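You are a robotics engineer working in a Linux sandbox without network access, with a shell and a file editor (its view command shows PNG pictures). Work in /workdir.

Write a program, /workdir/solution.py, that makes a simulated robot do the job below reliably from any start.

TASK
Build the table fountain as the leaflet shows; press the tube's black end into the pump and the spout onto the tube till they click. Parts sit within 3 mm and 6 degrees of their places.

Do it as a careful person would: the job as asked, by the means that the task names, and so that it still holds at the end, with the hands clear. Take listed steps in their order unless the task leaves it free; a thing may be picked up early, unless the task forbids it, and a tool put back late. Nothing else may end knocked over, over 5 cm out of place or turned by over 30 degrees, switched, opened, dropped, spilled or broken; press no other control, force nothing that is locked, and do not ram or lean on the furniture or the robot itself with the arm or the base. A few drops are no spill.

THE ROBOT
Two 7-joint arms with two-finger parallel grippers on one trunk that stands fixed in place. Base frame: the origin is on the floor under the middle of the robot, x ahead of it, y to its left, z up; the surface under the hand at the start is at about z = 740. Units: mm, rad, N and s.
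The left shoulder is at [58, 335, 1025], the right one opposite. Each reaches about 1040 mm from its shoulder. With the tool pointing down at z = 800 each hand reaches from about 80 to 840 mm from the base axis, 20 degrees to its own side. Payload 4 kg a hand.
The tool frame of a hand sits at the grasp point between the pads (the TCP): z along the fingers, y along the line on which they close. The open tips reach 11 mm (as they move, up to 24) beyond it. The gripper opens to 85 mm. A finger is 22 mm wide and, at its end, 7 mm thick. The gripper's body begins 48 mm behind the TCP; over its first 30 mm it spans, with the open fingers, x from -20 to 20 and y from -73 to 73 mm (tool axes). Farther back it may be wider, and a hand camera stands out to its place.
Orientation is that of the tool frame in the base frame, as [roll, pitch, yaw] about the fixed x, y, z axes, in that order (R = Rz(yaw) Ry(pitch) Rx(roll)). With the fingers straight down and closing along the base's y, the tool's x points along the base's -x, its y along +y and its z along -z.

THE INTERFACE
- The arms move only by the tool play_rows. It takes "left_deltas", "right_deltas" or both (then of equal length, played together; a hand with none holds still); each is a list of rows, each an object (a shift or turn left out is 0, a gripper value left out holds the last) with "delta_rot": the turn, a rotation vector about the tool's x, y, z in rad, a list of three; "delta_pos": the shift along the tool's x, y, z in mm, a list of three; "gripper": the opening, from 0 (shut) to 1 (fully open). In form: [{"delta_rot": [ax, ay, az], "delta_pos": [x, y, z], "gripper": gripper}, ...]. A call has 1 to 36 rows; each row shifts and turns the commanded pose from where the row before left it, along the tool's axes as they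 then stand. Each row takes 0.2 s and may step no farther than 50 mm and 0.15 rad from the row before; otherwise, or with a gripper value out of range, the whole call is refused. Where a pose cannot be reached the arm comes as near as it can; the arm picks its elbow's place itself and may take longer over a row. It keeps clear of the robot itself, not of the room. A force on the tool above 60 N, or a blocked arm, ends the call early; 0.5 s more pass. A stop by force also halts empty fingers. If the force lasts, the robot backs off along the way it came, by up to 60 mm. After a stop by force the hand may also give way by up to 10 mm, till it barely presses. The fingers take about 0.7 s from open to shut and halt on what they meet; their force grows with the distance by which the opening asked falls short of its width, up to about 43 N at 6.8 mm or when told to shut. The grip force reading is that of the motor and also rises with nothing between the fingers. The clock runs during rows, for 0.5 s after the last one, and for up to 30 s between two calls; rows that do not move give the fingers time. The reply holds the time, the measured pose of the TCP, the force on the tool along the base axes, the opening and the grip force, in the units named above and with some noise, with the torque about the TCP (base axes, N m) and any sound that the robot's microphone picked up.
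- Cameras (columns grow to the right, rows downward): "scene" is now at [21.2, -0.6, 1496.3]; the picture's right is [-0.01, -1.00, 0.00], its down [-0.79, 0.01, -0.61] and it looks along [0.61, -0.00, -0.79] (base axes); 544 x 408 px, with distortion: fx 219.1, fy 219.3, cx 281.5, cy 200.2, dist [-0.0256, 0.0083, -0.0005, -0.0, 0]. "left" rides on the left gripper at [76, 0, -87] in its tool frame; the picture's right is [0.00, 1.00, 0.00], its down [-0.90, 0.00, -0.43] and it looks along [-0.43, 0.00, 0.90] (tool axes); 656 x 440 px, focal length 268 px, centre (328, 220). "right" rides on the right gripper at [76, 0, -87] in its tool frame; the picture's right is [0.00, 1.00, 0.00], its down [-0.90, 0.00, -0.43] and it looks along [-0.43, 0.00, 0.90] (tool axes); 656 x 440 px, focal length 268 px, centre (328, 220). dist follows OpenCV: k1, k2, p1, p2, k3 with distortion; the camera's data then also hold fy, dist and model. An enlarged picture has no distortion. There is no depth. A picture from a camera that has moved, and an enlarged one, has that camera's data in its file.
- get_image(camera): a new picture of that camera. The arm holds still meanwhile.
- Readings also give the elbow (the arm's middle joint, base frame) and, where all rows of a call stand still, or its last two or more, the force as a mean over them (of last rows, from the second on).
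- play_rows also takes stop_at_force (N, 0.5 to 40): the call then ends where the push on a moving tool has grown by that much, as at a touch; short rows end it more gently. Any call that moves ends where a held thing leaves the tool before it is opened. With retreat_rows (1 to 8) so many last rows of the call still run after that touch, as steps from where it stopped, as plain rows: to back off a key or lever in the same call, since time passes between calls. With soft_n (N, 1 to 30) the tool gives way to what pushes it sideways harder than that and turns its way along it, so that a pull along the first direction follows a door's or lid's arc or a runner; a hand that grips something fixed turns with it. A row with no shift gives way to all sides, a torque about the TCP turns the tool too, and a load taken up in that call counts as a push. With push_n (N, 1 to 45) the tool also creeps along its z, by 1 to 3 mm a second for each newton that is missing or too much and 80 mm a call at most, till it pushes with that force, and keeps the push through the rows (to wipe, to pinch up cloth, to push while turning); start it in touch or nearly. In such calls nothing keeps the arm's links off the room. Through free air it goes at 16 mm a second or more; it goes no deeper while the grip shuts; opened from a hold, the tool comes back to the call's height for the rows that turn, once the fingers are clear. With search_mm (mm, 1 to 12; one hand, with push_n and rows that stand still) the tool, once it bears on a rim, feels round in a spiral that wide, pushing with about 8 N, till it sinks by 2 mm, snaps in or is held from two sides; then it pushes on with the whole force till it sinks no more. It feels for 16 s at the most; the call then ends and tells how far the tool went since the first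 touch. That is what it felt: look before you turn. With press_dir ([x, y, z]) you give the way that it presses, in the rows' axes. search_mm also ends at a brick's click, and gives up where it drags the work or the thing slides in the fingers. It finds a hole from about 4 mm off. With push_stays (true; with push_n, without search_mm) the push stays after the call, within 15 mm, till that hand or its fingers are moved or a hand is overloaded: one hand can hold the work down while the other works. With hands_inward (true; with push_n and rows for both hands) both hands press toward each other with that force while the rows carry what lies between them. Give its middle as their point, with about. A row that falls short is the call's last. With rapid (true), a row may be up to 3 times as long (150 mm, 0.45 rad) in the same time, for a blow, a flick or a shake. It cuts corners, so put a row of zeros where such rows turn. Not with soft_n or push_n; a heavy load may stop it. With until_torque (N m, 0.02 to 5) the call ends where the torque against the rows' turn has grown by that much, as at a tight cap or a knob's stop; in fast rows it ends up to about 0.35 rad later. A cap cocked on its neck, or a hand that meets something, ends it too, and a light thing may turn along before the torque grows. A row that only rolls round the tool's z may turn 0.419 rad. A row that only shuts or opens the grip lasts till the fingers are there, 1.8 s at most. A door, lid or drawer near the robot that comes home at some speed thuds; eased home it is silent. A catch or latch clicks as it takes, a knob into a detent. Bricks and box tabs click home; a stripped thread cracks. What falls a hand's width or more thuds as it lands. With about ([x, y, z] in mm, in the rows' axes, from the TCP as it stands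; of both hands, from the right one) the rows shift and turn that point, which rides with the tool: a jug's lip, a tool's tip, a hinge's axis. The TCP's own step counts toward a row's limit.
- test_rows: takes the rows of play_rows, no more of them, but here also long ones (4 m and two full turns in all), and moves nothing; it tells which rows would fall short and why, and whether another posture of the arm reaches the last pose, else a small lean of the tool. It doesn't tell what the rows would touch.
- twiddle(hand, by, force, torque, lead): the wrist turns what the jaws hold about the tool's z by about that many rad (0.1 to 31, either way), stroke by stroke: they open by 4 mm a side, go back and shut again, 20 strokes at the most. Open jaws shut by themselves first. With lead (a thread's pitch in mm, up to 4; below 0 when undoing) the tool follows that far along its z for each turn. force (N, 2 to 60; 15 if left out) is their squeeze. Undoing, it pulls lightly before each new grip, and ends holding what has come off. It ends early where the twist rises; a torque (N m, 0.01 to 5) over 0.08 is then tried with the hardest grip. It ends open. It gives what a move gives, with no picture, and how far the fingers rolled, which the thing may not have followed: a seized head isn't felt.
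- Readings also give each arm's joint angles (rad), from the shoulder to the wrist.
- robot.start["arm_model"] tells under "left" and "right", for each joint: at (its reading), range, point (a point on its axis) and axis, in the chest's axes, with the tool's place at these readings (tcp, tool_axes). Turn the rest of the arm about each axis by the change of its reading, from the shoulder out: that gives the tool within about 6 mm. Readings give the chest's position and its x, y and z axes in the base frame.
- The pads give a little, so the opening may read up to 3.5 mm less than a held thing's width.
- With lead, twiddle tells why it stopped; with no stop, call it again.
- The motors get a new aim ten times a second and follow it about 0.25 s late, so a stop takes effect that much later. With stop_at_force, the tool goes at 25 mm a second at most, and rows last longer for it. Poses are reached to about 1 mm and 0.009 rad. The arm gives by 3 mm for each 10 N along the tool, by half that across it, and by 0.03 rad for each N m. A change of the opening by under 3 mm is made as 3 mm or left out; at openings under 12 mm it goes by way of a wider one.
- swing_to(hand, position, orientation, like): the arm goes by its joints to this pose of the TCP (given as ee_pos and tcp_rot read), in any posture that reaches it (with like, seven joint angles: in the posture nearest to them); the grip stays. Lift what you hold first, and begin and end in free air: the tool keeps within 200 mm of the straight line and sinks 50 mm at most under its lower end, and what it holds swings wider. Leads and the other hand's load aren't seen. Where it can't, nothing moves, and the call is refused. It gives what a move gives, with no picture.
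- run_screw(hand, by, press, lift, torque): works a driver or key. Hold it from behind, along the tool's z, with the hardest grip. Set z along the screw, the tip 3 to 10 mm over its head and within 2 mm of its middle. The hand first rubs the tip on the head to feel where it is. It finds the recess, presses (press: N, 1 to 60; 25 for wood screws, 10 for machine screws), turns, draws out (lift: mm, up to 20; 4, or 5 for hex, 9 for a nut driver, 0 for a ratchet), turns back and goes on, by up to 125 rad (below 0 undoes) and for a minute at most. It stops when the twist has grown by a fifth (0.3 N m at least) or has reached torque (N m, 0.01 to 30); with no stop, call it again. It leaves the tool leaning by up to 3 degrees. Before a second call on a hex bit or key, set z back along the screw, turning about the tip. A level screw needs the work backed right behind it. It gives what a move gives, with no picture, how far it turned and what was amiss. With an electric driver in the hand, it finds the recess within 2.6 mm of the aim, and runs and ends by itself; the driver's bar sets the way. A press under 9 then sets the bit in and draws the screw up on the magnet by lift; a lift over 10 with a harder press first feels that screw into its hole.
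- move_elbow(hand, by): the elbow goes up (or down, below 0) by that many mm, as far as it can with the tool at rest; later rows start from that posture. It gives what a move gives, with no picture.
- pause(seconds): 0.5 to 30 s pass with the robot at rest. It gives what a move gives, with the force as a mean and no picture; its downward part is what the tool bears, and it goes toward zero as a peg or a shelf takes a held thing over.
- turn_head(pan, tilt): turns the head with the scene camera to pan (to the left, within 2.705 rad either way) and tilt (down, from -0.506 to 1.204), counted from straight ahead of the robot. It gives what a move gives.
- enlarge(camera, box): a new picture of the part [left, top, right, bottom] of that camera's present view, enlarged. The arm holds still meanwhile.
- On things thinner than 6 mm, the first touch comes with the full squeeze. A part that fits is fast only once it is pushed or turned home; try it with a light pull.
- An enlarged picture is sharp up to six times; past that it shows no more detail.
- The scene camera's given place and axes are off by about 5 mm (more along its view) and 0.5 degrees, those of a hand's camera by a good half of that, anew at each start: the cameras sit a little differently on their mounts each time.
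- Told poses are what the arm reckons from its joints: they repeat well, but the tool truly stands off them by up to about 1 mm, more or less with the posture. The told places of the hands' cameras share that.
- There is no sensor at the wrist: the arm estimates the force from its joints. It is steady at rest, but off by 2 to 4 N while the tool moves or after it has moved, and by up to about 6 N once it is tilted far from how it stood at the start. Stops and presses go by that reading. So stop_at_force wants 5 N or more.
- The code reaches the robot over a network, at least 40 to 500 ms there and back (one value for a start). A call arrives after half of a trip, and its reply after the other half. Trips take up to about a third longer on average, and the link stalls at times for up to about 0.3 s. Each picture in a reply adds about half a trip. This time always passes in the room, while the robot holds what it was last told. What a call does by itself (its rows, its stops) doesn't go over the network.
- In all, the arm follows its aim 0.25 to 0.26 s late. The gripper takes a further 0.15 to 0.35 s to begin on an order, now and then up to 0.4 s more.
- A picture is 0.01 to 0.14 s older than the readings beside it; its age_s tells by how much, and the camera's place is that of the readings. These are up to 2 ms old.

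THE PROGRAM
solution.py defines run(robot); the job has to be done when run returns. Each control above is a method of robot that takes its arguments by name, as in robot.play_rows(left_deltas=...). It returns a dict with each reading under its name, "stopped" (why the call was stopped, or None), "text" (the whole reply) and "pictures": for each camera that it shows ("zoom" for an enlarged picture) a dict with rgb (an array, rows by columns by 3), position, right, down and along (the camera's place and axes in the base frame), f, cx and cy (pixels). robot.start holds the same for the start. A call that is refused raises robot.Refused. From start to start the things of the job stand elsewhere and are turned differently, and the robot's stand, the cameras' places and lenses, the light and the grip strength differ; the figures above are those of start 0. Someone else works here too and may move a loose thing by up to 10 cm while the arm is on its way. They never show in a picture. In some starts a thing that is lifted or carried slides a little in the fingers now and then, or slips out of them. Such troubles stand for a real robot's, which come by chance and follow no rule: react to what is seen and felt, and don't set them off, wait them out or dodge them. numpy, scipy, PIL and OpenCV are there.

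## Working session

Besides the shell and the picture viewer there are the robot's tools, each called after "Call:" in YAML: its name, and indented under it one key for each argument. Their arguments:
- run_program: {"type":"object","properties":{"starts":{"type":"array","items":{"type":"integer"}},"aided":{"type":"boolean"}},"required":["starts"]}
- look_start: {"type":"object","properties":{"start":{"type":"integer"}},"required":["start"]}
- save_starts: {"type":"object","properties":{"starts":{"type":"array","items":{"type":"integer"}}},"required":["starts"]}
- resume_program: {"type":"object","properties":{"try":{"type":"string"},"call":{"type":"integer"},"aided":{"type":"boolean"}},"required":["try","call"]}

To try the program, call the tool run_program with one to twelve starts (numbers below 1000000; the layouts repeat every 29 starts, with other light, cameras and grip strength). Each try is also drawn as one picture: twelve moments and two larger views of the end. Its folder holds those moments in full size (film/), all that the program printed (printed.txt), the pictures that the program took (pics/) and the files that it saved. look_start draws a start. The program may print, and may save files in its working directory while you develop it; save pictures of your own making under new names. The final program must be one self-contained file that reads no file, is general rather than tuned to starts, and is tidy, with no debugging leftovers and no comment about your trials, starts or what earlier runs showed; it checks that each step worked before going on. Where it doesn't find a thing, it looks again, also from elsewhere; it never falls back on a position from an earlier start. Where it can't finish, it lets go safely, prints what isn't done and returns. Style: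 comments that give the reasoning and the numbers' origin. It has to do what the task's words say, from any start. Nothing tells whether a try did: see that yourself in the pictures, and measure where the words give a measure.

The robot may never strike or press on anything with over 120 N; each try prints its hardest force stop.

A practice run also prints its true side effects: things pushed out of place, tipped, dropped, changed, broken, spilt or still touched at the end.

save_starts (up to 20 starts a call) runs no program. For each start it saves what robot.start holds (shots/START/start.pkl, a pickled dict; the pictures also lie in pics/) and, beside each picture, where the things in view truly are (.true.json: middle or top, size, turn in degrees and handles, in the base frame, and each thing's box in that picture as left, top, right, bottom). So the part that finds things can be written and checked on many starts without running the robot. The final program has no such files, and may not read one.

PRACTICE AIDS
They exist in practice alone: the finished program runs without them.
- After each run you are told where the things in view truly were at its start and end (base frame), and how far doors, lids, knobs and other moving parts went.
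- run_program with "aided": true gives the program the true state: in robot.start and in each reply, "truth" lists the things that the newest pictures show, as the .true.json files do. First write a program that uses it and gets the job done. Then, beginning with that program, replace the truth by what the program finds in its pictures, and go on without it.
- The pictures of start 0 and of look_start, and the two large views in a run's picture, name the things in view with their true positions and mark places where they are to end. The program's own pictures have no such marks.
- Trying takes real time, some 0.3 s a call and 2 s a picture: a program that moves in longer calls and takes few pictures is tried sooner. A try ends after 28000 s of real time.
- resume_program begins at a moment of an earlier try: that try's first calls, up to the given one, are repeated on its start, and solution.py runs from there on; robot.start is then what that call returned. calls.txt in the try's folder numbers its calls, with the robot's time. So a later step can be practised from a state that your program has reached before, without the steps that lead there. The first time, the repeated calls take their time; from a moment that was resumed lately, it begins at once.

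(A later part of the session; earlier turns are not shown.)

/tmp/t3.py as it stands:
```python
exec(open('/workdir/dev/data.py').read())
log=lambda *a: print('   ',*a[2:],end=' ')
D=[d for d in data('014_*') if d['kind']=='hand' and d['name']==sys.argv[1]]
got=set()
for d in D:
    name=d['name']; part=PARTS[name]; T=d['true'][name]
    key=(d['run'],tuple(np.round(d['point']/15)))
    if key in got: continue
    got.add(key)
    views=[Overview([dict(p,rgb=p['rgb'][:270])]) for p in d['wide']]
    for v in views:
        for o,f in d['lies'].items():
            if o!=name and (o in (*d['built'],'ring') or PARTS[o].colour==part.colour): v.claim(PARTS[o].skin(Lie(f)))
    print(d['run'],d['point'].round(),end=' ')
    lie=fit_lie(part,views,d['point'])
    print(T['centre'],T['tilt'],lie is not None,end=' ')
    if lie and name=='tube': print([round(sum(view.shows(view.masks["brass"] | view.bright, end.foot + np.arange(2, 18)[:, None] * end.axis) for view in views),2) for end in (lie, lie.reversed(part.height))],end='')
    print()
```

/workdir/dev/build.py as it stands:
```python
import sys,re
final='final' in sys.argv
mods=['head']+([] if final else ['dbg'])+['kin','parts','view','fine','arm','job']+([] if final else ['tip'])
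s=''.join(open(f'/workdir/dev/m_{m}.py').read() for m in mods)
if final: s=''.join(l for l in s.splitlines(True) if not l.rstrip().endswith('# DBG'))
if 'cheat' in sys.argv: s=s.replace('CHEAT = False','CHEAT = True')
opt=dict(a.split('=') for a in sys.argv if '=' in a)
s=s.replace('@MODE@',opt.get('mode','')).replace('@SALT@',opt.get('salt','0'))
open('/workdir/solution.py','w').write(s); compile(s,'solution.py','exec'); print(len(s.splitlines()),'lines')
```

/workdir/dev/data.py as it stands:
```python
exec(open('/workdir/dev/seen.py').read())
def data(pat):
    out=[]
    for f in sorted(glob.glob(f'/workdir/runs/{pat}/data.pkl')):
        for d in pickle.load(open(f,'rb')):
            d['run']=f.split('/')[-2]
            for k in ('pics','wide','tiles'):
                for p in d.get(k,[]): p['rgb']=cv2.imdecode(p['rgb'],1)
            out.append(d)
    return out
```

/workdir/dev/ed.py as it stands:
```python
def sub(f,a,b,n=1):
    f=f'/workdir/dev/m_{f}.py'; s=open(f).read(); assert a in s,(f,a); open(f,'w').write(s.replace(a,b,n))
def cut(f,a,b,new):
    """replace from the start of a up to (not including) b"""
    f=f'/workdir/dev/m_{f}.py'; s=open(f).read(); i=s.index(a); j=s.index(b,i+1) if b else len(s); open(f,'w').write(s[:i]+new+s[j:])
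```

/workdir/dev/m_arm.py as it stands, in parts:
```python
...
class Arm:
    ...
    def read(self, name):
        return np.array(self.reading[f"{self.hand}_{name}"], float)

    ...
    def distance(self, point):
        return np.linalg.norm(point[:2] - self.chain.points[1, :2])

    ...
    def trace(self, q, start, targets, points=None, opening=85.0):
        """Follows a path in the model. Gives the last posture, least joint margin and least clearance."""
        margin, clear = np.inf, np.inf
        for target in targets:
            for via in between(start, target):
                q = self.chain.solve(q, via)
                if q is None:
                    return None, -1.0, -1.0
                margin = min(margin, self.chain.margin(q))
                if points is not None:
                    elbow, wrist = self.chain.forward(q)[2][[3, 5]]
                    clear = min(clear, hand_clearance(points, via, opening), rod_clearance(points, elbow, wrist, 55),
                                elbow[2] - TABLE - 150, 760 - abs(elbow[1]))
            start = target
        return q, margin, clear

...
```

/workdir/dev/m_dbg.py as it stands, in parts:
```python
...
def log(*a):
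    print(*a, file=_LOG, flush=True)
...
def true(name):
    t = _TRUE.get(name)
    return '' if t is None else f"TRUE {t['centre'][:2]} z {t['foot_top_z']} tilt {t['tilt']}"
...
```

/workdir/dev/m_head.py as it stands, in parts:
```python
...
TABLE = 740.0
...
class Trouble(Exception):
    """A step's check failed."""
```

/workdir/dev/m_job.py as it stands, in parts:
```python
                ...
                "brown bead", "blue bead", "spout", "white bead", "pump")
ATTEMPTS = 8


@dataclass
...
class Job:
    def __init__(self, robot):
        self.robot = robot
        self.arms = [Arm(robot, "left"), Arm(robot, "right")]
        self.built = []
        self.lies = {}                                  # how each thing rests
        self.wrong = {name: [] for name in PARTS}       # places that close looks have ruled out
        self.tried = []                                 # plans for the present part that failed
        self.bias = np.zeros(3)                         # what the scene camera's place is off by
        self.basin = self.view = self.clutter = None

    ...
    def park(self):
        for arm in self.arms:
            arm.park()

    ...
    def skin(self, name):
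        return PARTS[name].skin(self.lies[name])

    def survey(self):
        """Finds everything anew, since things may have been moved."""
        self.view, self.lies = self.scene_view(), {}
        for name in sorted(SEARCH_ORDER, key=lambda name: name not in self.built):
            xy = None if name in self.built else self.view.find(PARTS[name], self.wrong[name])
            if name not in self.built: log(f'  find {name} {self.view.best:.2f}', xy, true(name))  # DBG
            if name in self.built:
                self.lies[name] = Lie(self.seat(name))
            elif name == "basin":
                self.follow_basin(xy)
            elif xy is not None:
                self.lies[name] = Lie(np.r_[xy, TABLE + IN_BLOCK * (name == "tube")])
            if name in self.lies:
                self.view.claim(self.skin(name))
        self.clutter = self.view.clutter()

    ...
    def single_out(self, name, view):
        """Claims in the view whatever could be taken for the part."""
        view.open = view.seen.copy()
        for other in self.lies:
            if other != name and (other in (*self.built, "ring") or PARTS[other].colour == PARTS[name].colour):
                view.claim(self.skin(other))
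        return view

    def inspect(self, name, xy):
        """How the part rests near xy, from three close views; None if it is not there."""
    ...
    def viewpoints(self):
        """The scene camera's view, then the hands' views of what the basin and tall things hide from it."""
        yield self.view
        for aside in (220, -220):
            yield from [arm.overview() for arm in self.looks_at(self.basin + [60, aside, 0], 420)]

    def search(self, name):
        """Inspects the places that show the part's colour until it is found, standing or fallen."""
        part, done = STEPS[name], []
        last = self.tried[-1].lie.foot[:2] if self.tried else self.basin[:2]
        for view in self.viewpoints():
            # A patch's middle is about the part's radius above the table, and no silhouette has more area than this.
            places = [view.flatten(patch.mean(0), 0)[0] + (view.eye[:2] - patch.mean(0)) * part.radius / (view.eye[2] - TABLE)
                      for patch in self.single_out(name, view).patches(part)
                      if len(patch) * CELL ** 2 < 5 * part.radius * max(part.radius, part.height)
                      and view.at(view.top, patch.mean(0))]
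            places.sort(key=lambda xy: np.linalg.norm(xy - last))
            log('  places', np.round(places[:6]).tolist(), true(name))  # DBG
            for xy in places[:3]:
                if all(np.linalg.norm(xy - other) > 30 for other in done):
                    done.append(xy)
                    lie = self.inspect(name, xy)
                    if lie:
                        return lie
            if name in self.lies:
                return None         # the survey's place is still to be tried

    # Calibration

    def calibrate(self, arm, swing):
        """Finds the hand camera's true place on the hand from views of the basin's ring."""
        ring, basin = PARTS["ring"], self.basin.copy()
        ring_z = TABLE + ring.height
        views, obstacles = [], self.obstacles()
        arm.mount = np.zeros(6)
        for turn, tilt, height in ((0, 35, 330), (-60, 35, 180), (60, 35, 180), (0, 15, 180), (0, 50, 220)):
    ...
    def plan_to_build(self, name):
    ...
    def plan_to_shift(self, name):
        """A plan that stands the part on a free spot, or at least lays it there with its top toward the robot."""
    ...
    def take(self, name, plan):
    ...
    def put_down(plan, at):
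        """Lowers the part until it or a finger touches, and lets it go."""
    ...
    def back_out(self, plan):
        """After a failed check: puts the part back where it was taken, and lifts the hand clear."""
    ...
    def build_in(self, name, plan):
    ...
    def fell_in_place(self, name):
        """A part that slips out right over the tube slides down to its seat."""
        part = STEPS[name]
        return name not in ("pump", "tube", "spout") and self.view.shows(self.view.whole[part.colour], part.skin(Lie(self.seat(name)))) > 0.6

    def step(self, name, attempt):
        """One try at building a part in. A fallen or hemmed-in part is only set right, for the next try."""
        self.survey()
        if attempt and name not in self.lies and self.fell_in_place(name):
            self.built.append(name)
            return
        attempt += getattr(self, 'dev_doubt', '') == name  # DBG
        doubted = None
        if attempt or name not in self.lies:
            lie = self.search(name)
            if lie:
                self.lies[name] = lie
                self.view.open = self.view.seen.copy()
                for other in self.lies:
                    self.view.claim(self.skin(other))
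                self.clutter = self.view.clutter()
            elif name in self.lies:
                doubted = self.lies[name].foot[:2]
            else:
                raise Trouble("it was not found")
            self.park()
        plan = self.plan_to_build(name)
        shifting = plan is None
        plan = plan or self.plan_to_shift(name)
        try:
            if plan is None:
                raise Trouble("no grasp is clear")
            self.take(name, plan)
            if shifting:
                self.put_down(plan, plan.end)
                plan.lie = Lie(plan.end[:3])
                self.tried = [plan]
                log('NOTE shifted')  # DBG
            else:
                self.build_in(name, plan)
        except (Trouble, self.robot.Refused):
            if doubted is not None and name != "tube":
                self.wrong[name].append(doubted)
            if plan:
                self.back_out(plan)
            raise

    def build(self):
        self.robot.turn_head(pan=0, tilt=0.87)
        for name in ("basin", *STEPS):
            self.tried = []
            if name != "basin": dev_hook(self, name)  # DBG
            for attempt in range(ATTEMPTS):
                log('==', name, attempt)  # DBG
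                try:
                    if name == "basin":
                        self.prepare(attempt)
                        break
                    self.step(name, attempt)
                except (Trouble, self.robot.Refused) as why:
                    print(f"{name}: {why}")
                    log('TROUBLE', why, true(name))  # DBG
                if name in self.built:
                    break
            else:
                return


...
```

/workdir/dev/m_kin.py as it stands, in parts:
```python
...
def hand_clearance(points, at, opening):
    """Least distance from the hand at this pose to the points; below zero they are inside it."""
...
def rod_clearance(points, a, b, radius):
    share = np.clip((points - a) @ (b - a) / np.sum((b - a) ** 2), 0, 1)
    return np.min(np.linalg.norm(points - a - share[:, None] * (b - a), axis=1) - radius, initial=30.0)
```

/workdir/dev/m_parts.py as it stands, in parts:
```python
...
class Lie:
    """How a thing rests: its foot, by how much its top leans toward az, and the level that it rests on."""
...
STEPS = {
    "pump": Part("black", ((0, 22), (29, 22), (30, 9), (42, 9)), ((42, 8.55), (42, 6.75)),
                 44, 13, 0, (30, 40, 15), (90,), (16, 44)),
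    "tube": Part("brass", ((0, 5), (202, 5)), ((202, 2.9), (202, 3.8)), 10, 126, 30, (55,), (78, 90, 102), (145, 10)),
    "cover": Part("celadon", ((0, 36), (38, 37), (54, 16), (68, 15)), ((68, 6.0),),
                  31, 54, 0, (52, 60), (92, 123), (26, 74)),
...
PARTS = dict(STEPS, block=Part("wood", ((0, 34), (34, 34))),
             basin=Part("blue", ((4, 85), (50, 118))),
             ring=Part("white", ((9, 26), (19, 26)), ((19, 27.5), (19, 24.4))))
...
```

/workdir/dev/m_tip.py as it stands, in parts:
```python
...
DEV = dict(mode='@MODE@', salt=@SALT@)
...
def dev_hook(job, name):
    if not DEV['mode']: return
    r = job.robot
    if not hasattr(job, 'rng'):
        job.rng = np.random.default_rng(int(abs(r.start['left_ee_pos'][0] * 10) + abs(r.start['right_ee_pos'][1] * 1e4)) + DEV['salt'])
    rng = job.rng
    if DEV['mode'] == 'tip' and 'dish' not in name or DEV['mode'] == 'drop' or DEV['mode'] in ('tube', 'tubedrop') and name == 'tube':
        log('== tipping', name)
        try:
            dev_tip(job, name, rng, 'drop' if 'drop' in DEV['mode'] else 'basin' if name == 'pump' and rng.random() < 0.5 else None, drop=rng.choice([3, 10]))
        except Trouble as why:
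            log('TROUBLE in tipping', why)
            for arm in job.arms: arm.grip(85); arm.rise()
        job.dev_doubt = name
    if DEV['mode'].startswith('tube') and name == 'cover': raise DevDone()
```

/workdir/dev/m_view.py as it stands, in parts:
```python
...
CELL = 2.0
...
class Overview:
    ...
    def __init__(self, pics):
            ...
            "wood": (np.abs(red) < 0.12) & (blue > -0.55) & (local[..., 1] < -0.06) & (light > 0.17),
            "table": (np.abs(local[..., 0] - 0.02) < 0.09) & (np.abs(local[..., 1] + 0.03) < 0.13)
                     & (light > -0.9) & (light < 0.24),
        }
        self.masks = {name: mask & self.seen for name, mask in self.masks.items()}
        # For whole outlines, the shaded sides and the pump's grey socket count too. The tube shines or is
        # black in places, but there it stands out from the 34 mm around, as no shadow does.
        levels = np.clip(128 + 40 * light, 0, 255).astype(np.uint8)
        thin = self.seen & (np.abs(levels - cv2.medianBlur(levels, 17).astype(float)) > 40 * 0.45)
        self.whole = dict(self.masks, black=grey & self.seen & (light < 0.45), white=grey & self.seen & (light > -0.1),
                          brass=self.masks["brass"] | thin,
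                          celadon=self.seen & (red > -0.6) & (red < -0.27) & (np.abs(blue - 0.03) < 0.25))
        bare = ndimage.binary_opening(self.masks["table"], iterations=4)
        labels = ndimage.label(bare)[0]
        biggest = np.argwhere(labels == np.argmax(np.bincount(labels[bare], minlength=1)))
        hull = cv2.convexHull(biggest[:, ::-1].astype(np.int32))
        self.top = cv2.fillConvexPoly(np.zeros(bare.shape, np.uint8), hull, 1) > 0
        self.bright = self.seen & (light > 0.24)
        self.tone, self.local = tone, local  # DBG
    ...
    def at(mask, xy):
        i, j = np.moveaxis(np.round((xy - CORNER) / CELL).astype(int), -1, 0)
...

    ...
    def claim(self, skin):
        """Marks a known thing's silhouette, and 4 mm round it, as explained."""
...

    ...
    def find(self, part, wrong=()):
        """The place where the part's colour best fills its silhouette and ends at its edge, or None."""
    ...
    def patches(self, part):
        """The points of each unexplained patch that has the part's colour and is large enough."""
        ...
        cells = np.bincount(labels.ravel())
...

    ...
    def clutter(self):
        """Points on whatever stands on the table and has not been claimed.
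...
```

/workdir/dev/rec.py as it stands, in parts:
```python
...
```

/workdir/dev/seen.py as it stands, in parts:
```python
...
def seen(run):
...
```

View /tmp/a.png

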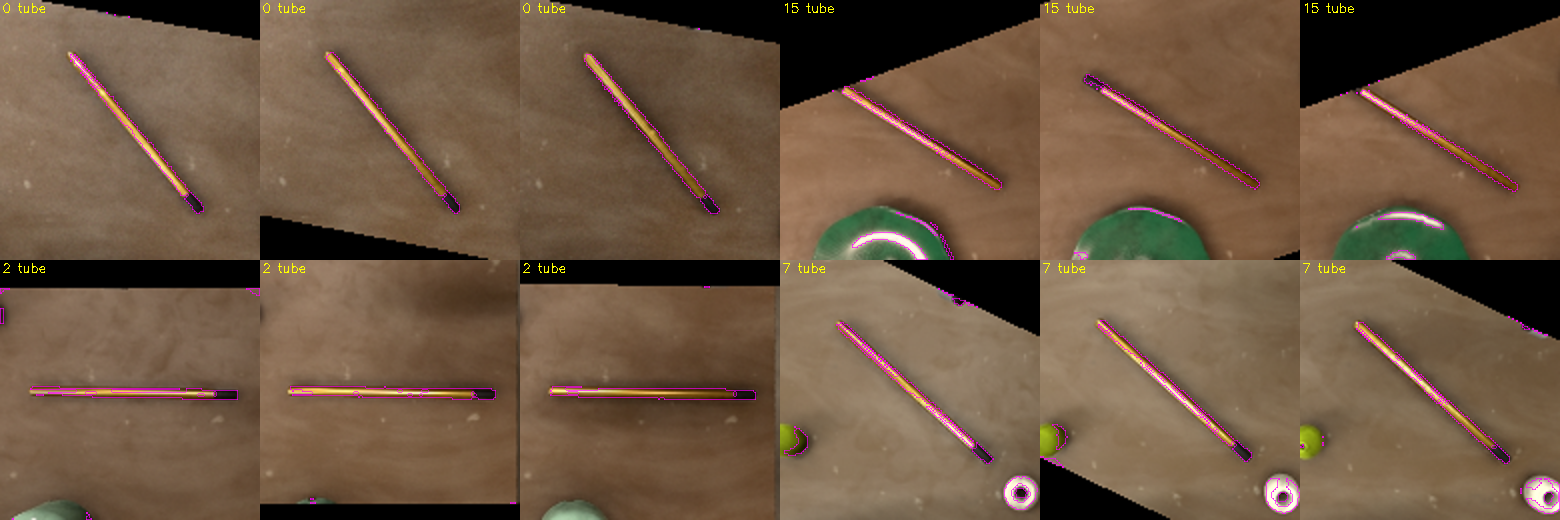

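```bash
cd /workdir; cat > /tmp/e.py <<'EOF'
exec(open('/workdir/dev/ed.py').read())
cut('view','        thin = self.seen &','        self.whole = ','''        contrast = (levels - cv2.medianBlur(levels, 17).astype(float)) / 40
        thin = self.seen & ((contrast > 0.25) | (contrast < -0.45))
''')
sub('view','brass=self.masks["brass"] | thin,','brass=ndimage.binary_closing(self.masks["brass"] | thin, np.ones((4, 4))),')
EOF
python3 /tmp/e.py; python3 dev/build.py mode=tip; python3 /tmp/t3.py tube 2>&1 | grep -E "off -?[0-9]{1,2}\." | cut -c1-170
```

```text
1315 lines
014_start0 [471. 261. 740.]     3 share 1.00 lean 90 az 220 off -0.8 mid [480.6  266.49 744.05] [479.0, 265.0, 745.0] 90 True [np.float64(0.0), np.float64(2.94)]
014_start0 [334. 336. 740.]     3 share 0.92 lean 91 az 40 off 1.2 mid [479.33 266.81 747.73] [479.0, 265.0, 745.0] 90 True [np.float64(3.0), np.float64(0.0)]
014_start15 [ 436. -201.  740.]     3 share 0.61 lean 95 az 238 off -19.4 mid [ 413.14 -233.9   733.91] [411.0, -235.0, 745.0] 90 False 
014_start15 [261. -48. 740.]     3 share 0.52 lean 110 az 612 off -65.2 mid [ 433.78 -238.71  713.52] [411.0, -235.0, 745.0] 90 False 
014_start15 [ 262. -168.  740.]     3 share 0.81 lean 90 az 238 off -4.8 mid [ 412.21 -234.82  740.83] [411.0, -235.0, 745.0] 90 True [np.float64(3.0), np.float64(0.0)]
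014_start15 [ 458. -404.  740.]     3 share 0.49 lean 92 az 57 off -11.7 mid [ 413.88 -225.83  736.22] [411.0, -235.0, 745.0] 90 False 
014_start15 [ 456. -407.  740.]     3 share 0.48 lean 88 az -2642 off -12.0 mid [ 414.19 -225.66  736.7 ] [411.0, -235.0, 745.0] 90 False 
014_start15 [ 644. -709.  740.]     3 share 0.11 lean -17 az -83 off -74.7 mid [ 542.95 -704.9   763.19] [411.0, -235.0, 745.0] 90 False 
014_start15 [ 435. -203.  740.]     3 share 0.60 lean 95 az 238 off -19.3 mid [ 413.15 -234.23  734.33] [411.0, -235.0, 745.0] 90 False 
014_start15 [275. -12. 740.]     3 share 0.49 lean 120 az 620 off -97.1 mid [ 446.28 -235.34  698.19] [411.0, -235.0, 745.0] 90 False 
014_start15 [ 262. -180.  740.]     3 share 0.81 lean 90 az 58 off -3.2 mid [ 411.94 -234.35  741.68] [411.0, -235.0, 745.0] 90 True [np.float64(0.0), np.float64(3.0)]
014_start15 [ 455. -418.  740.]     3 share 0.40 lean 103 az 65 off -27.1 mid [ 425.99 -213.98  740.59] [411.0, -235.0, 745.0] 90 False 
014_start15 [ 488. -712.  740.]     2 share 0.47 lean -9 az -50 off -96.0 mid [ 532.44 -714.47  744.61] [411.0, -235.0, 745.0] 90 False 
014_start2 [477. 334. 740.]     3 share 1.00 lean 90 az 989 off -0.6 mid [478.3  316.14 744.7 ] [477.0, 315.0, 745.0] 90 True [np.float64(0.0), np.float64(3.0)]
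014_start2 [365. 151. 740.]     3 share 0.88 lean 91 az -2971 off -0.7 mid [477.2  314.1  745.87] [477.0, 315.0, 745.0] 90 True [np.float64(0.0), np.float64(2.94)]
014_start7 [448. 152. 740.]     3 share 1.00 lean 90 az 228 off -1.7 mid [429.33 124.62 743.19] [429.0, 123.0, 745.0] 90 True [np.float64(0.0), np.float64(2.5)]
014_start7 [ 585. -647.  740.]     3 share 0.29 lean 5 az 69 off -95.1 mid [ 576.08 -632.98  745.99] [429.0, 123.0, 745.0] 90 False 
014_start7 [321. 371. 740.]     3 share 0.87 lean 90 az 588 off -2.5 mid [428.83 124.   742.84] [429.0, 123.0, 745.0] 90 True [np.float64(0.0), np.float64(3.0)]
014_start7 [414. 104. 740.]     3 share 1.00 lean 90 az 48 off -1.3 mid [428.53 124.17 743.52] [429.0, 123.0, 745.0] 90 True [np.float64(2.81), np.float64(0.0)]
014_start7 [323. 374. 740.]     3 share 0.85 lean 90 az 2748 off -4.6 mid [429.62 123.2  740.75] [429.0, 123.0, 745.0] 90 True [np.float64(0.0), np.float64(2.69)]
014_start7 [384.  75. 740.]     3 share 1.00 lean 90 az 228 off -2.3 mid [429.11 124.53 742.58] [429.0, 123.0, 745.0] 90 True [np.float64(0.0), np.float64(3.0)]
```

```bash
cd /workdir; cat > /tmp/e.py <<'EOF'
exec(open('/workdir/dev/ed.py').read())
# the other arm
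sub('arm','''                    clear = min(clear, hand_clearance(points, via, opening), rod_clearance(points, elbow, wrist, 55),
                                elbow[2] - TABLE - 150, 760 - abs(elbow[1]))''','''                    # Besides the points: the table, the room's sides, and the other arm, which is parked.
                    clear = min(clear, hand_clearance(points, via, opening), rod_clearance(points, elbow, wrist, 55),
                                elbow[2] - TABLE - 150, 760 - abs(elbow[1]),
                                250 + min(self.side * via[1], self.side * wrist[1]))''')
sub('job','''        self.wrong = {name: [] for name in PARTS}       # places that close looks have ruled out
''','''        self.doubted = []                               # places where the present part only seemed to stand
''')
sub('job','def survey(self):\n        """Finds everything anew, since things may have been moved."""','def survey(self, wanted=None, wrong=()):\n        """Finds everything anew, since things may have been moved; the wanted part not at the wrong places."""')
sub('job','self.view.find(PARTS[name], self.wrong[name])','self.view.find(PARTS[name], wrong if name == wanted else ())')
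cut('job','    def search(self, name):','    # Calibration','''    def search(self, name):
        """Inspects the places that show the part's colour until it is found, standing or fallen."""
        part, done = STEPS[name], []
        last = self.tried[-1].lie.foot[:2] if self.tried else self.basin[:2]
        for view in self.viewpoints():
            # No silhouette has more area than this, and its middle is about the part's radius above the table.
            middles = [patch.mean(0) for patch in self.single_out(name, view).patches(part)
                       if len(patch) * CELL ** 2 < 5 * part.radius * max(part.radius, part.height)]
            places = [xy + (view.eye[:2] - xy) * part.radius / (view.eye[2] - TABLE)
                      for xy in middles if view.at(view.top, xy)]
            places = [xy for xy in places if min(arm.distance(xy) for arm in self.arms) < REACH]
            places.sort(key=lambda xy: np.linalg.norm(xy - last))
            log('  places', np.round(places[:6]).tolist(), true(name))  # DBG
            for xy in places[:3]:
                if all(np.linalg.norm(xy - other) > 20 for other in done):
                    done.append(xy)
                    with suppress(Trouble):
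                        if lie := self.inspect(name, xy):
                            return lie
            if name in self.lies:
                return None         # the survey's place is still to be tried

''')
sub('job','ATTEMPTS = 8\n','ATTEMPTS = 8\nREACH = 960.0               # of a hand on the table, seen from above: 1040 mm from a shoulder 285 mm higher, less a margin\n')
cut('job','    def step(self, name, attempt):','    def build(self):','''    def step(self, name, attempt):
        """One try at building a part in. A fallen or hemmed-in part is only set right, for the next try."""
        # Doubts can be mistaken, so they count only at every other try.
        self.survey(name, () if attempt % 2 else self.doubted)
        if attempt and name not in self.lies and self.fell_in_place(name):
            self.built.append(name)
            return
        attempt += getattr(self, 'dev_doubt', '') == name  # DBG
        if attempt or name not in self.lies:
            lie = self.search(name)
            self.park()
            if lie:
                self.lies[name] = lie
                self.view.open = self.view.seen.copy()
                for other in self.lies:
                    self.view.claim(self.skin(other))
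                self.clutter = self.view.clutter()
            elif name in self.lies:
                self.doubted.append(self.lies[name].foot[:2])
            else:
                raise Trouble("it was not found")
        plan = self.plan_to_build(name)
        shifting = plan is None
        plan = plan or self.plan_to_shift(name)
        if plan is None:
            raise Trouble("no grasp is clear")
        try:
            self.take(name, plan)
            if shifting:
                self.put_down(plan, plan.end)
                plan.lie = Lie(plan.end[:3])
                self.tried = [plan]
                log('NOTE shifted')  # DBG
            else:
                self.build_in(name, plan)
        except (Trouble, self.robot.Refused):
            self.back_out(plan)
            raise

''')
sub('job','            self.tried = []\n            if name != "basin"','            self.tried, self.doubted = [], []\n            if name != "basin"')
sub('tip',"    if DEV['mode'] == 'tip' and","    if DEV['mode'] == 'none': return\n    if DEV['mode'] == 'tip' and")
sub('tip',"'basin' if name == 'pump' and rng.random() < 0.5 else None","None")
EOF
python3 /tmp/e.py; python3 dev/build.py mode=tip; grep -n "wrong" dev/m_job.py; python3 dev/rec.py '014_*' 'bead|spout|dish' 2 | cut -c1-140 | grep -v "^ grip\|^ seat" | head -70
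```

```text
1317 lines
89:    def survey(self, wanted=None, wrong=()):
90:        """Finds everything anew, since things may have been moved; the wanted part not at the wrong places."""
93:            xy = None if name in self.built else self.view.find(PARTS[name], wrong if name == wanted else ())
## 014_start0
== large dish 0
 plan right az -29 tilt 52 end [669. 20. 852.] [ 5. 52.] slack 20 clear 30 cost 2.2
== tipping white bead
 plan left az -84 tilt 52 end [670. 26. 869.] [-27. 52.] slack 20 clear 21 cost 2.8
NOTE tipped white bead None TRUE [485, -165] z [740, 771] tilt 90
== white bead 0
 places [[489, -169]] TRUE [485, -165] z [740, 771] tilt 90
 inspected [ 489.07 -168.83 740. ] TRUE [485, -165] z [740, 771] tilt 90
 plan right az -19 tilt 52 end [669. 20. 869.] [ 5. 52.] slack 20 clear 30 cost 2.2
TROUBLE it does not stand where it seemed to TRUE [485, -165] z [740, 771] tilt 90
== white bead 1
 places [[489, -169]] TRUE [485, -165] z [740, 771] tilt 90
 inspected [ 489.19 -168.73 740. ] TRUE [485, -165] z [740, 771] tilt 90
TROUBLE no grasp is clear TRUE [485, -165] z [740, 771] tilt 90
## 014_start2
== large dish 0
 plan right az -15 tilt 52 end [619. -34. 852.] [28. 52.] slack 20 clear 30 cost 2
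== tipping white bead
 plan left az -24 tilt 52 end [620. -23. 869.] [-33. 52.] slack 20 clear 22 cost 3.3
NOTE tipped white bead None TRUE [373, 262] z [733, 778] tilt 90
== white bead 0
 places [[372, 263], [621, -713]] TRUE [373, 262] z [733, 778] tilt 90
 inspected [372.23 263.04 740. ] TRUE [373, 262] z [733, 778] tilt 90
 inspected [ 620.95 -713.44 740. ] TRUE [373, 262] z [733, 778] tilt 90
 plan left az 77 tilt 52 end [618. -28. 869.] [-8. 52.] slack 20 clear 23 cost 2.7
TROUBLE it does not stand where it seemed to TRUE [373, 262] z [733, 778] tilt 90
== white bead 1
 places [[372, 263], [621, -713]] TRUE [373, 262] z [733, 778] tilt 90
 inspected [372.06 262.91 740. ] TRUE [373, 262] z [733, 778] tilt 90
 inspected [ 620.95 -713.44 740. ] TRUE [373, 262] z [733, 778] tilt 90
TROUBLE no grasp is clear TRUE [373, 262] z [733, 778] tilt 90
## 014_start4
## 014_start7
## 014_start11
## 014_start15
```

Call:
run_program:
  starts: [1,3,5,8,12,17]
  aided: true

```text
start 1: the program ran to its end; ended at 1118 s after 565 calls; force stops 0; side effects: none; picture: runs/015_start1/film.png
truly, at the start (base frame, mm): cordless fountain pump middle [574.0, 361.0, 761.0], turned 140.0 degrees; pump cover middle [642.0, 253.0, 774.0], turned 64.0 degrees; large fountain dish middle [549.0, -258.0, 753.0], turned -52.0 degrees; middle fountain dish middle [724.0, -156.0, 753.0], turned -95.0 degrees; brown glazed bead middle [480.0, 309.0, 752.0], turned -123.0 degrees; small fountain dish middle [750.0, 220.0, 753.0], turned -90.0 degrees; blue glazed bead middle [418.0, 146.0, 752.0], turned 39.0 degrees; brass riser tube middle [765.0, 328.0, 847.0], turned 109.0 degrees; bud spout middle [420.0, 48.0, 758.0], turned 64.0 degrees; middle mould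 piece middle [570.0, -408.0, 779.0], turned 80.0 degrees; fountain basin middle [630.0, 70.0, 765.0], turned -90.0 degrees; keyed mould end middle [530.0, -502.0, 779.0], turned -80.0 degrees; tube block middle [765.0, 328.0, 757.0], turned -71.0 degrees; socketed mould end middle [650.0, -495.0, 779.0], turned -102.0 degrees
truly, at the end (base frame, mm): cordless fountain pump middle [630.0, 71.0, 770.0], turned 129.0 degrees; pump cover middle [642.0, 253.0, 774.0], turned 64.0 degrees; large fountain dish middle [549.0, -258.0, 753.0], turned -52.0 degrees; white glazed bead middle [755.0, 501.0, 752.0], turned 87.0 degrees; middle fountain dish middle [724.0, -156.0, 753.0], turned -95.0 degrees; brown glazed bead middle [443.0, 374.0, 756.0], turned -107.0 degrees; small fountain dish middle [750.0, 220.0, 753.0], turned -90.0 degrees; blue glazed bead middle [418.0, 146.0, 752.0], turned 39.0 degrees; brass riser tube middle [534.0, 212.0, 776.0], turned 31.0 degrees; bud spout middle [420.0, 48.0, 758.0], turned 64.0 degrees; keyed mould end middle [530.0, -502.0, 779.0], turned -80.0 degrees; middle mould piece middle [570.0, -408.0, 779.0], turned 80.0 degrees; slip funnel middle [525.0, -625.0, 769.0], turned -90.0 degrees; socketed mould end middle [650.0, -495.0, 779.0], turned -102.0 degrees; slip funnel middle [525.0, -671.0, 769.0], turned -90.0 degrees; slip funnel middle [525.0, -717.0, 769.0], turned -90.0 degrees
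truly, parts that move: door lever turns from 0 (shut) to 40 (open) degrees: -0 at the start, -0 to -0 on the way, -0 at the end
tube: the left arm fell short
tube: the left arm fell short
tube: it was not found
tube: it was not found
tube: it was not found
tube: it was not found
tube: it was not found
tube: it was not found

start 3: the program ran to its end; ended at 1094 s after 571 calls; force stops 0; side effects: none; picture: runs/015_start3/film.png
truly, at the start (base frame, mm): cordless fountain pump middle [473.0, -82.0, 761.0], turned -100.0 degrees; pump cover middle [651.0, 128.0, 774.0], turned -70.0 degrees; large fountain dish middle [600.0, -377.0, 753.0], turned -88.0 degrees; white glazed bead middle [735.0, 167.0, 752.0], turned 1.0 degrees; middle fountain dish middle [770.0, -297.0, 753.0], turned -73.0 degrees; brown glazed bead middle [721.0, 308.0, 752.0], turned 149.0 degrees; small fountain dish middle [867.0, 228.0, 753.0], turned -19.0 degrees; blue glazed bead middle [523.0, 151.0, 752.0], turned -114.0 degrees; brass riser tube middle [743.0, 232.0, 847.0], turned 98.0 degrees; bud spout middle [422.0, -227.0, 758.0], turned -121.0 degrees; tube block middle [743.0, 232.0, 757.0], turned -82.0 degrees; fountain basin middle [680.0, -80.0, 765.0], turned -90.0 degrees
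truly, at the end (base frame, mm): cordless fountain pump middle [680.0, -80.0, 770.0], turned 140.0 degrees; pump cover middle [680.0, -79.0, 783.0], turned -145.0 degrees; large fountain dish middle [680.0, -81.0, 830.0], turned -60.0 degrees; white glazed bead middle [681.0, -80.0, 855.0], turned 81.0 degrees; middle fountain dish middle [680.0, -79.0, 880.0], turned -47.0 degrees; brown glazed bead middle [680.0, -79.0, 905.0], turned -98.0 degrees; small fountain dish middle [680.0, -80.0, 930.0], turned -46.0 degrees; blue glazed bead middle [680.0, -80.0, 955.0], turned 29.0 degrees; brass riser tube middle [680.0, -80.0, 880.0], turned 72.0 degrees; bud spout middle [680.0, -80.0, 988.0], turned -178.0 degrees; middle mould piece middle [620.0, -558.0, 779.0], turned 80.0 degrees; keyed mould end middle [581.0, -651.0, 779.0], turned -80.0 degrees
truly, parts that move: door lever turns from 0 (shut) to 40 (open) degrees: -0 at the start, -0 to -0 on the way, -0 at the end

start 5: the program ran to its end; ended at 1217 s after 627 calls; force stops 0; side effects: none; picture: runs/015_start5/film.png
truly, at the start (base frame, mm): cordless fountain pump middle [542.0, 239.0, 761.0], turned -70.0 degrees; pump cover middle [414.0, 106.0, 774.0], turned 125.0 degrees; large fountain dish middle [520.0, -278.0, 753.0], turned -111.0 degrees; white glazed bead middle [757.0, 362.0, 752.0], turned 94.0 degrees; middle fountain dish middle [762.0, -299.0, 753.0], turned -123.0 degrees; brown glazed bead middle [907.0, 282.0, 752.0], turned -22.0 degrees; small fountain dish middle [780.0, 224.0, 753.0], turned 176.0 degrees; blue glazed bead middle [411.0, 235.0, 752.0], turned 31.0 degrees; brass riser tube middle [677.0, 256.0, 847.0], turned 87.0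 degrees; bud spout middle [639.0, 178.0, 758.0], turned 110.0 degrees; fountain basin middle [680.0, 20.0, 765.0], turned -90.0 degrees; middle mould piece middle [620.0, -458.0, 779.0], turned 80.0 degrees; tube block middle [677.0, 256.0, 757.0], turned -93.0 degrees
truly, at the end (base frame, mm): cordless fountain pump middle [681.0, 21.0, 770.0], turned 10.0 degrees; pump cover middle [680.0, 21.0, 783.0], turned 128.0 degrees; large fountain dish middle [681.0, 21.0, 830.0], turned -74.0 degrees; white glazed bead middle [680.0, 21.0, 855.0], turned -56.0 degrees; middle fountain dish middle [680.0, 20.0, 880.0], turned -95.0 degrees; brown glazed bead middle [680.0, 20.0, 905.0], turned 103.0 degrees; small fountain dish middle [681.0, 20.0, 930.0], turned 159.0 degrees; blue glazed bead middle [680.0, 20.0, 955.0], turned 51.0 degrees; brass riser tube middle [681.0, 21.0, 880.0], turned 104.0 degrees; bud spout middle [680.0, 21.0, 988.0], turned -153.0 degrees; keyed mould end middle [580.0, -551.0, 779.0], turned -80.0 degrees; middle mould piece middle [620.0, -458.0, 779.0], turned 80.0 degrees; slip funnel middle [575.0, -675.0, 769.0], turned -90.0 degrees; socketed mould end middle [700.0, -545.0, 779.0], turned -102.0 degrees
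truly, parts that move: door lever turns from 0 (shut) to 40 (open) degrees: -0 at the start, -0 to -0 on the way, -0 at the end
tube: the left arm fell short
tube: the left arm fell short
tube: the left arm fell short
tube: the left arm fell short

start 8: the program ran to its end; ended at 818 s after 350 calls; force stops 0; side effects: none; picture: runs/015_start8/film.png
truly, at the start (base frame, mm): cordless fountain pump middle [455.0, -75.0, 761.0], turned -170.0 degrees; pump cover middle [562.0, 305.0, 774.0], turned -171.0 degrees; large fountain dish middle [549.0, -265.0, 753.0], turned 47.0 degrees; white glazed bead middle [814.0, 289.0, 752.0], turned -72.0 degrees; middle fountain dish middle [735.0, -155.0, 753.0], turned -90.0 degrees; brown glazed bead middle [366.0, 196.0, 752.0], turned -7.0 degrees; small fountain dish middle [697.0, 190.0, 753.0], turned -87.0 degrees; blue glazed bead middle [737.0, 422.0, 752.0], turned 154.0 degrees; brass riser tube middle [735.0, 281.0, 847.0], turned 93.0 degrees; bud spout middle [770.0, -261.0, 758.0], turned -101.0 degrees; middle mould piece middle [570.0, -458.0, 779.0], turned 80.0 degrees; fountain basin middle [630.0, 20.0, 765.0], turned -90.0 degrees; keyed mould end middle [530.0, -551.0, 779.0], turned -80.0 degrees; socketed mould end middle [650.0, -545.0, 779.0], turned -102.0 degrees
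truly, at the end (base frame, mm): cordless fountain pump middle [630.0, 21.0, 770.0], turned -156.0 degrees; pump cover middle [562.0, 305.0, 774.0], turned -171.0 degrees; large fountain dish middle [549.0, -265.0, 753.0], turned 47.0 degrees; white glazed bead middle [814.0, 289.0, 752.0], turned -72.0 degrees; middle fountain dish middle [735.0, -155.0, 753.0], turned -90.0 degrees; brown glazed bead middle [366.0, 196.0, 752.0], turned -7.0 degrees; small fountain dish middle [697.0, 190.0, 753.0], turned -87.0 degrees; blue glazed bead middle [737.0, 422.0, 752.0], turned 154.0 degrees; brass riser tube middle [466.0, 250.0, 745.0], turned -152.0 degrees; bud spout middle [770.0, -261.0, 758.0], turned -101.0 degrees; keyed mould end middle [530.0, -551.0, 779.0], turned -80.0 degrees; middle mould piece middle [570.0, -458.0, 779.0], turned 80.0 degrees; slip funnel middle [525.0, -675.0, 769.0], turned -90.0 degrees; socketed mould end middle [650.0, -545.0, 779.0], turned -102.0 degrees; slip funnel middle [525.0, -721.0, 769.0], turned -90.0 degrees
tube: the left arm fell short
tube: the left arm fell short
tube: the left arm fell short
tube: the left arm fell short
tube: the left arm fell short
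tube: the left arm fell short
tube: the left arm fell short
tube: the left arm fell short

start 12: the program ran to its end; ended at 997 s after 545 calls; force stops 0; side effects: none; picture: runs/015_start12/film.png
truly, at the start (base frame, mm): cordless fountain pump middle [405.0, 156.0, 761.0], turned -47.0 degrees; pump cover middle [698.0, 402.0, 774.0], turned 144.0 degrees; large fountain dish middle [577.0, -286.0, 753.0], turned -60.0 degrees; white glazed bead middle [491.0, 100.0, 752.0], turned 31.0 degrees; middle fountain dish middle [747.0, -157.0, 753.0], turned -89.0 degrees; brown glazed bead middle [477.0, 38.0, 752.0], turned -104.0 degrees; small fountain dish middle [781.0, 208.0, 753.0], turned -104.0 degrees; blue glazed bead middle [503.0, 279.0, 752.0], turned 122.0 degrees; brass riser tube middle [668.0, 236.0, 847.0], turned 116.0 degrees; bud spout middle [710.0, -288.0, 758.0], turned 1.0 degrees; fountain basin middle [680.0, 20.0, 765.0], turned -90.0 degrees; middle mould piece middle [620.0, -458.0, 779.0], turned 80.0 degrees; tube block middle [668.0, 236.0, 757.0], turned -64.0 degrees
truly, at the end (base frame, mm): cordless fountain pump middle [680.0, 20.0, 770.0], turned -3.0 degrees; pump cover middle [679.0, 20.0, 783.0], turned -132.0 degrees; large fountain dish middle [681.0, 20.0, 830.0], turned -41.0 degrees; white glazed bead middle [680.0, 20.0, 855.0], turned -80.0 degrees; middle fountain dish middle [680.0, 20.0, 880.0], turned -84.0 degrees; brown glazed bead middle [680.0, 20.0, 905.0], turned -49.0 degrees; small fountain dish middle [681.0, 19.0, 930.0], turned -121.0 degrees; blue glazed bead middle [681.0, 19.0, 955.0], turned 100.0 degrees; brass riser tube middle [680.0, 20.0, 880.0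], turned 107.0 degrees; bud spout middle [680.0, 20.0, 988.0], turned 18.0 degrees; keyed mould end middle [580.0, -552.0, 779.0], turned -80.0 degrees; middle mould piece middle [620.0, -458.0, 779.0], turned 80.0 degrees; slip funnel middle [575.0, -675.0, 769.0], turned -90.0 degrees; socketed mould end middle [700.0, -545.0, 779.0], turned -102.0 degrees

start 17: the program ran to its end; ended at 1013 s after 553 calls; force stops 0; side effects: none; picture: runs/015_start17/film.png
truly, at the start (base frame, mm): cordless fountain pump middle [802.0, 182.0, 761.0], turned -6.0 degrees; pump cover middle [477.0, -1.0, 774.0], turned -46.0 degrees; large fountain dish middle [564.0, -290.0, 753.0], turned -3.0 degrees; white glazed bead middle [606.0, 322.0, 752.0], turned 51.0 degrees; middle fountain dish middle [738.0, -303.0, 753.0], turned -81.0 degrees; brown glazed bead middle [516.0, 109.0, 752.0], turned 45.0 degrees; small fountain dish middle [751.0, 305.0, 753.0], turned -169.0 degrees; blue glazed bead middle [588.0, 244.0, 752.0], turned 161.0 degrees; brass riser tube middle [661.0, 158.0, 847.0], turned 82.0 degrees; bud spout middle [520.0, -145.0, 758.0], turned 40.0 degrees; fountain basin middle [680.0, -80.0, 765.0], turned -90.0 degrees; middle mould piece middle [620.0, -558.0, 779.0], turned 80.0 degrees
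truly, at the end (base frame, mm): pump cover middle [681.0, -79.0, 783.0], turned -84.0 degrees; large fountain dish middle [680.0, -79.0, 830.0], turned 34.0 degrees; middle fountain dish middle [680.0, -79.0, 880.0], turned -61.0 degrees; brown glazed bead middle [680.0, -81.0, 905.0], turned 173.0 degrees; small fountain dish middle [680.0, -80.0, 930.0], turned 160.0 degrees; blue glazed bead middle [680.0, -79.0, 955.0], turned -169.0 degrees; brass riser tube middle [681.0, -80.0, 880.0], turned 71.0 degrees; bud spout middle [425.0, -399.0, 754.0], turned -97.0 degrees; middle mould piece middle [620.0, -558.0, 779.0], turned 80.0 degrees; keyed mould end middle [581.0, -651.0, 779.0], turned -80.0 degrees
truly, parts that move: door lever turns from 0 (shut) to 40 (open) degrees: -0 at the start, -0 to -0 on the way, -0 at the end
spout: no grasp is clear
spout: no grasp is clear
spout: no grasp is clear
spout: no grasp is clear
spout: no grasp is clear
spout: no grasp is clear
spout: no grasp is clear
spout: no grasp is clear
```

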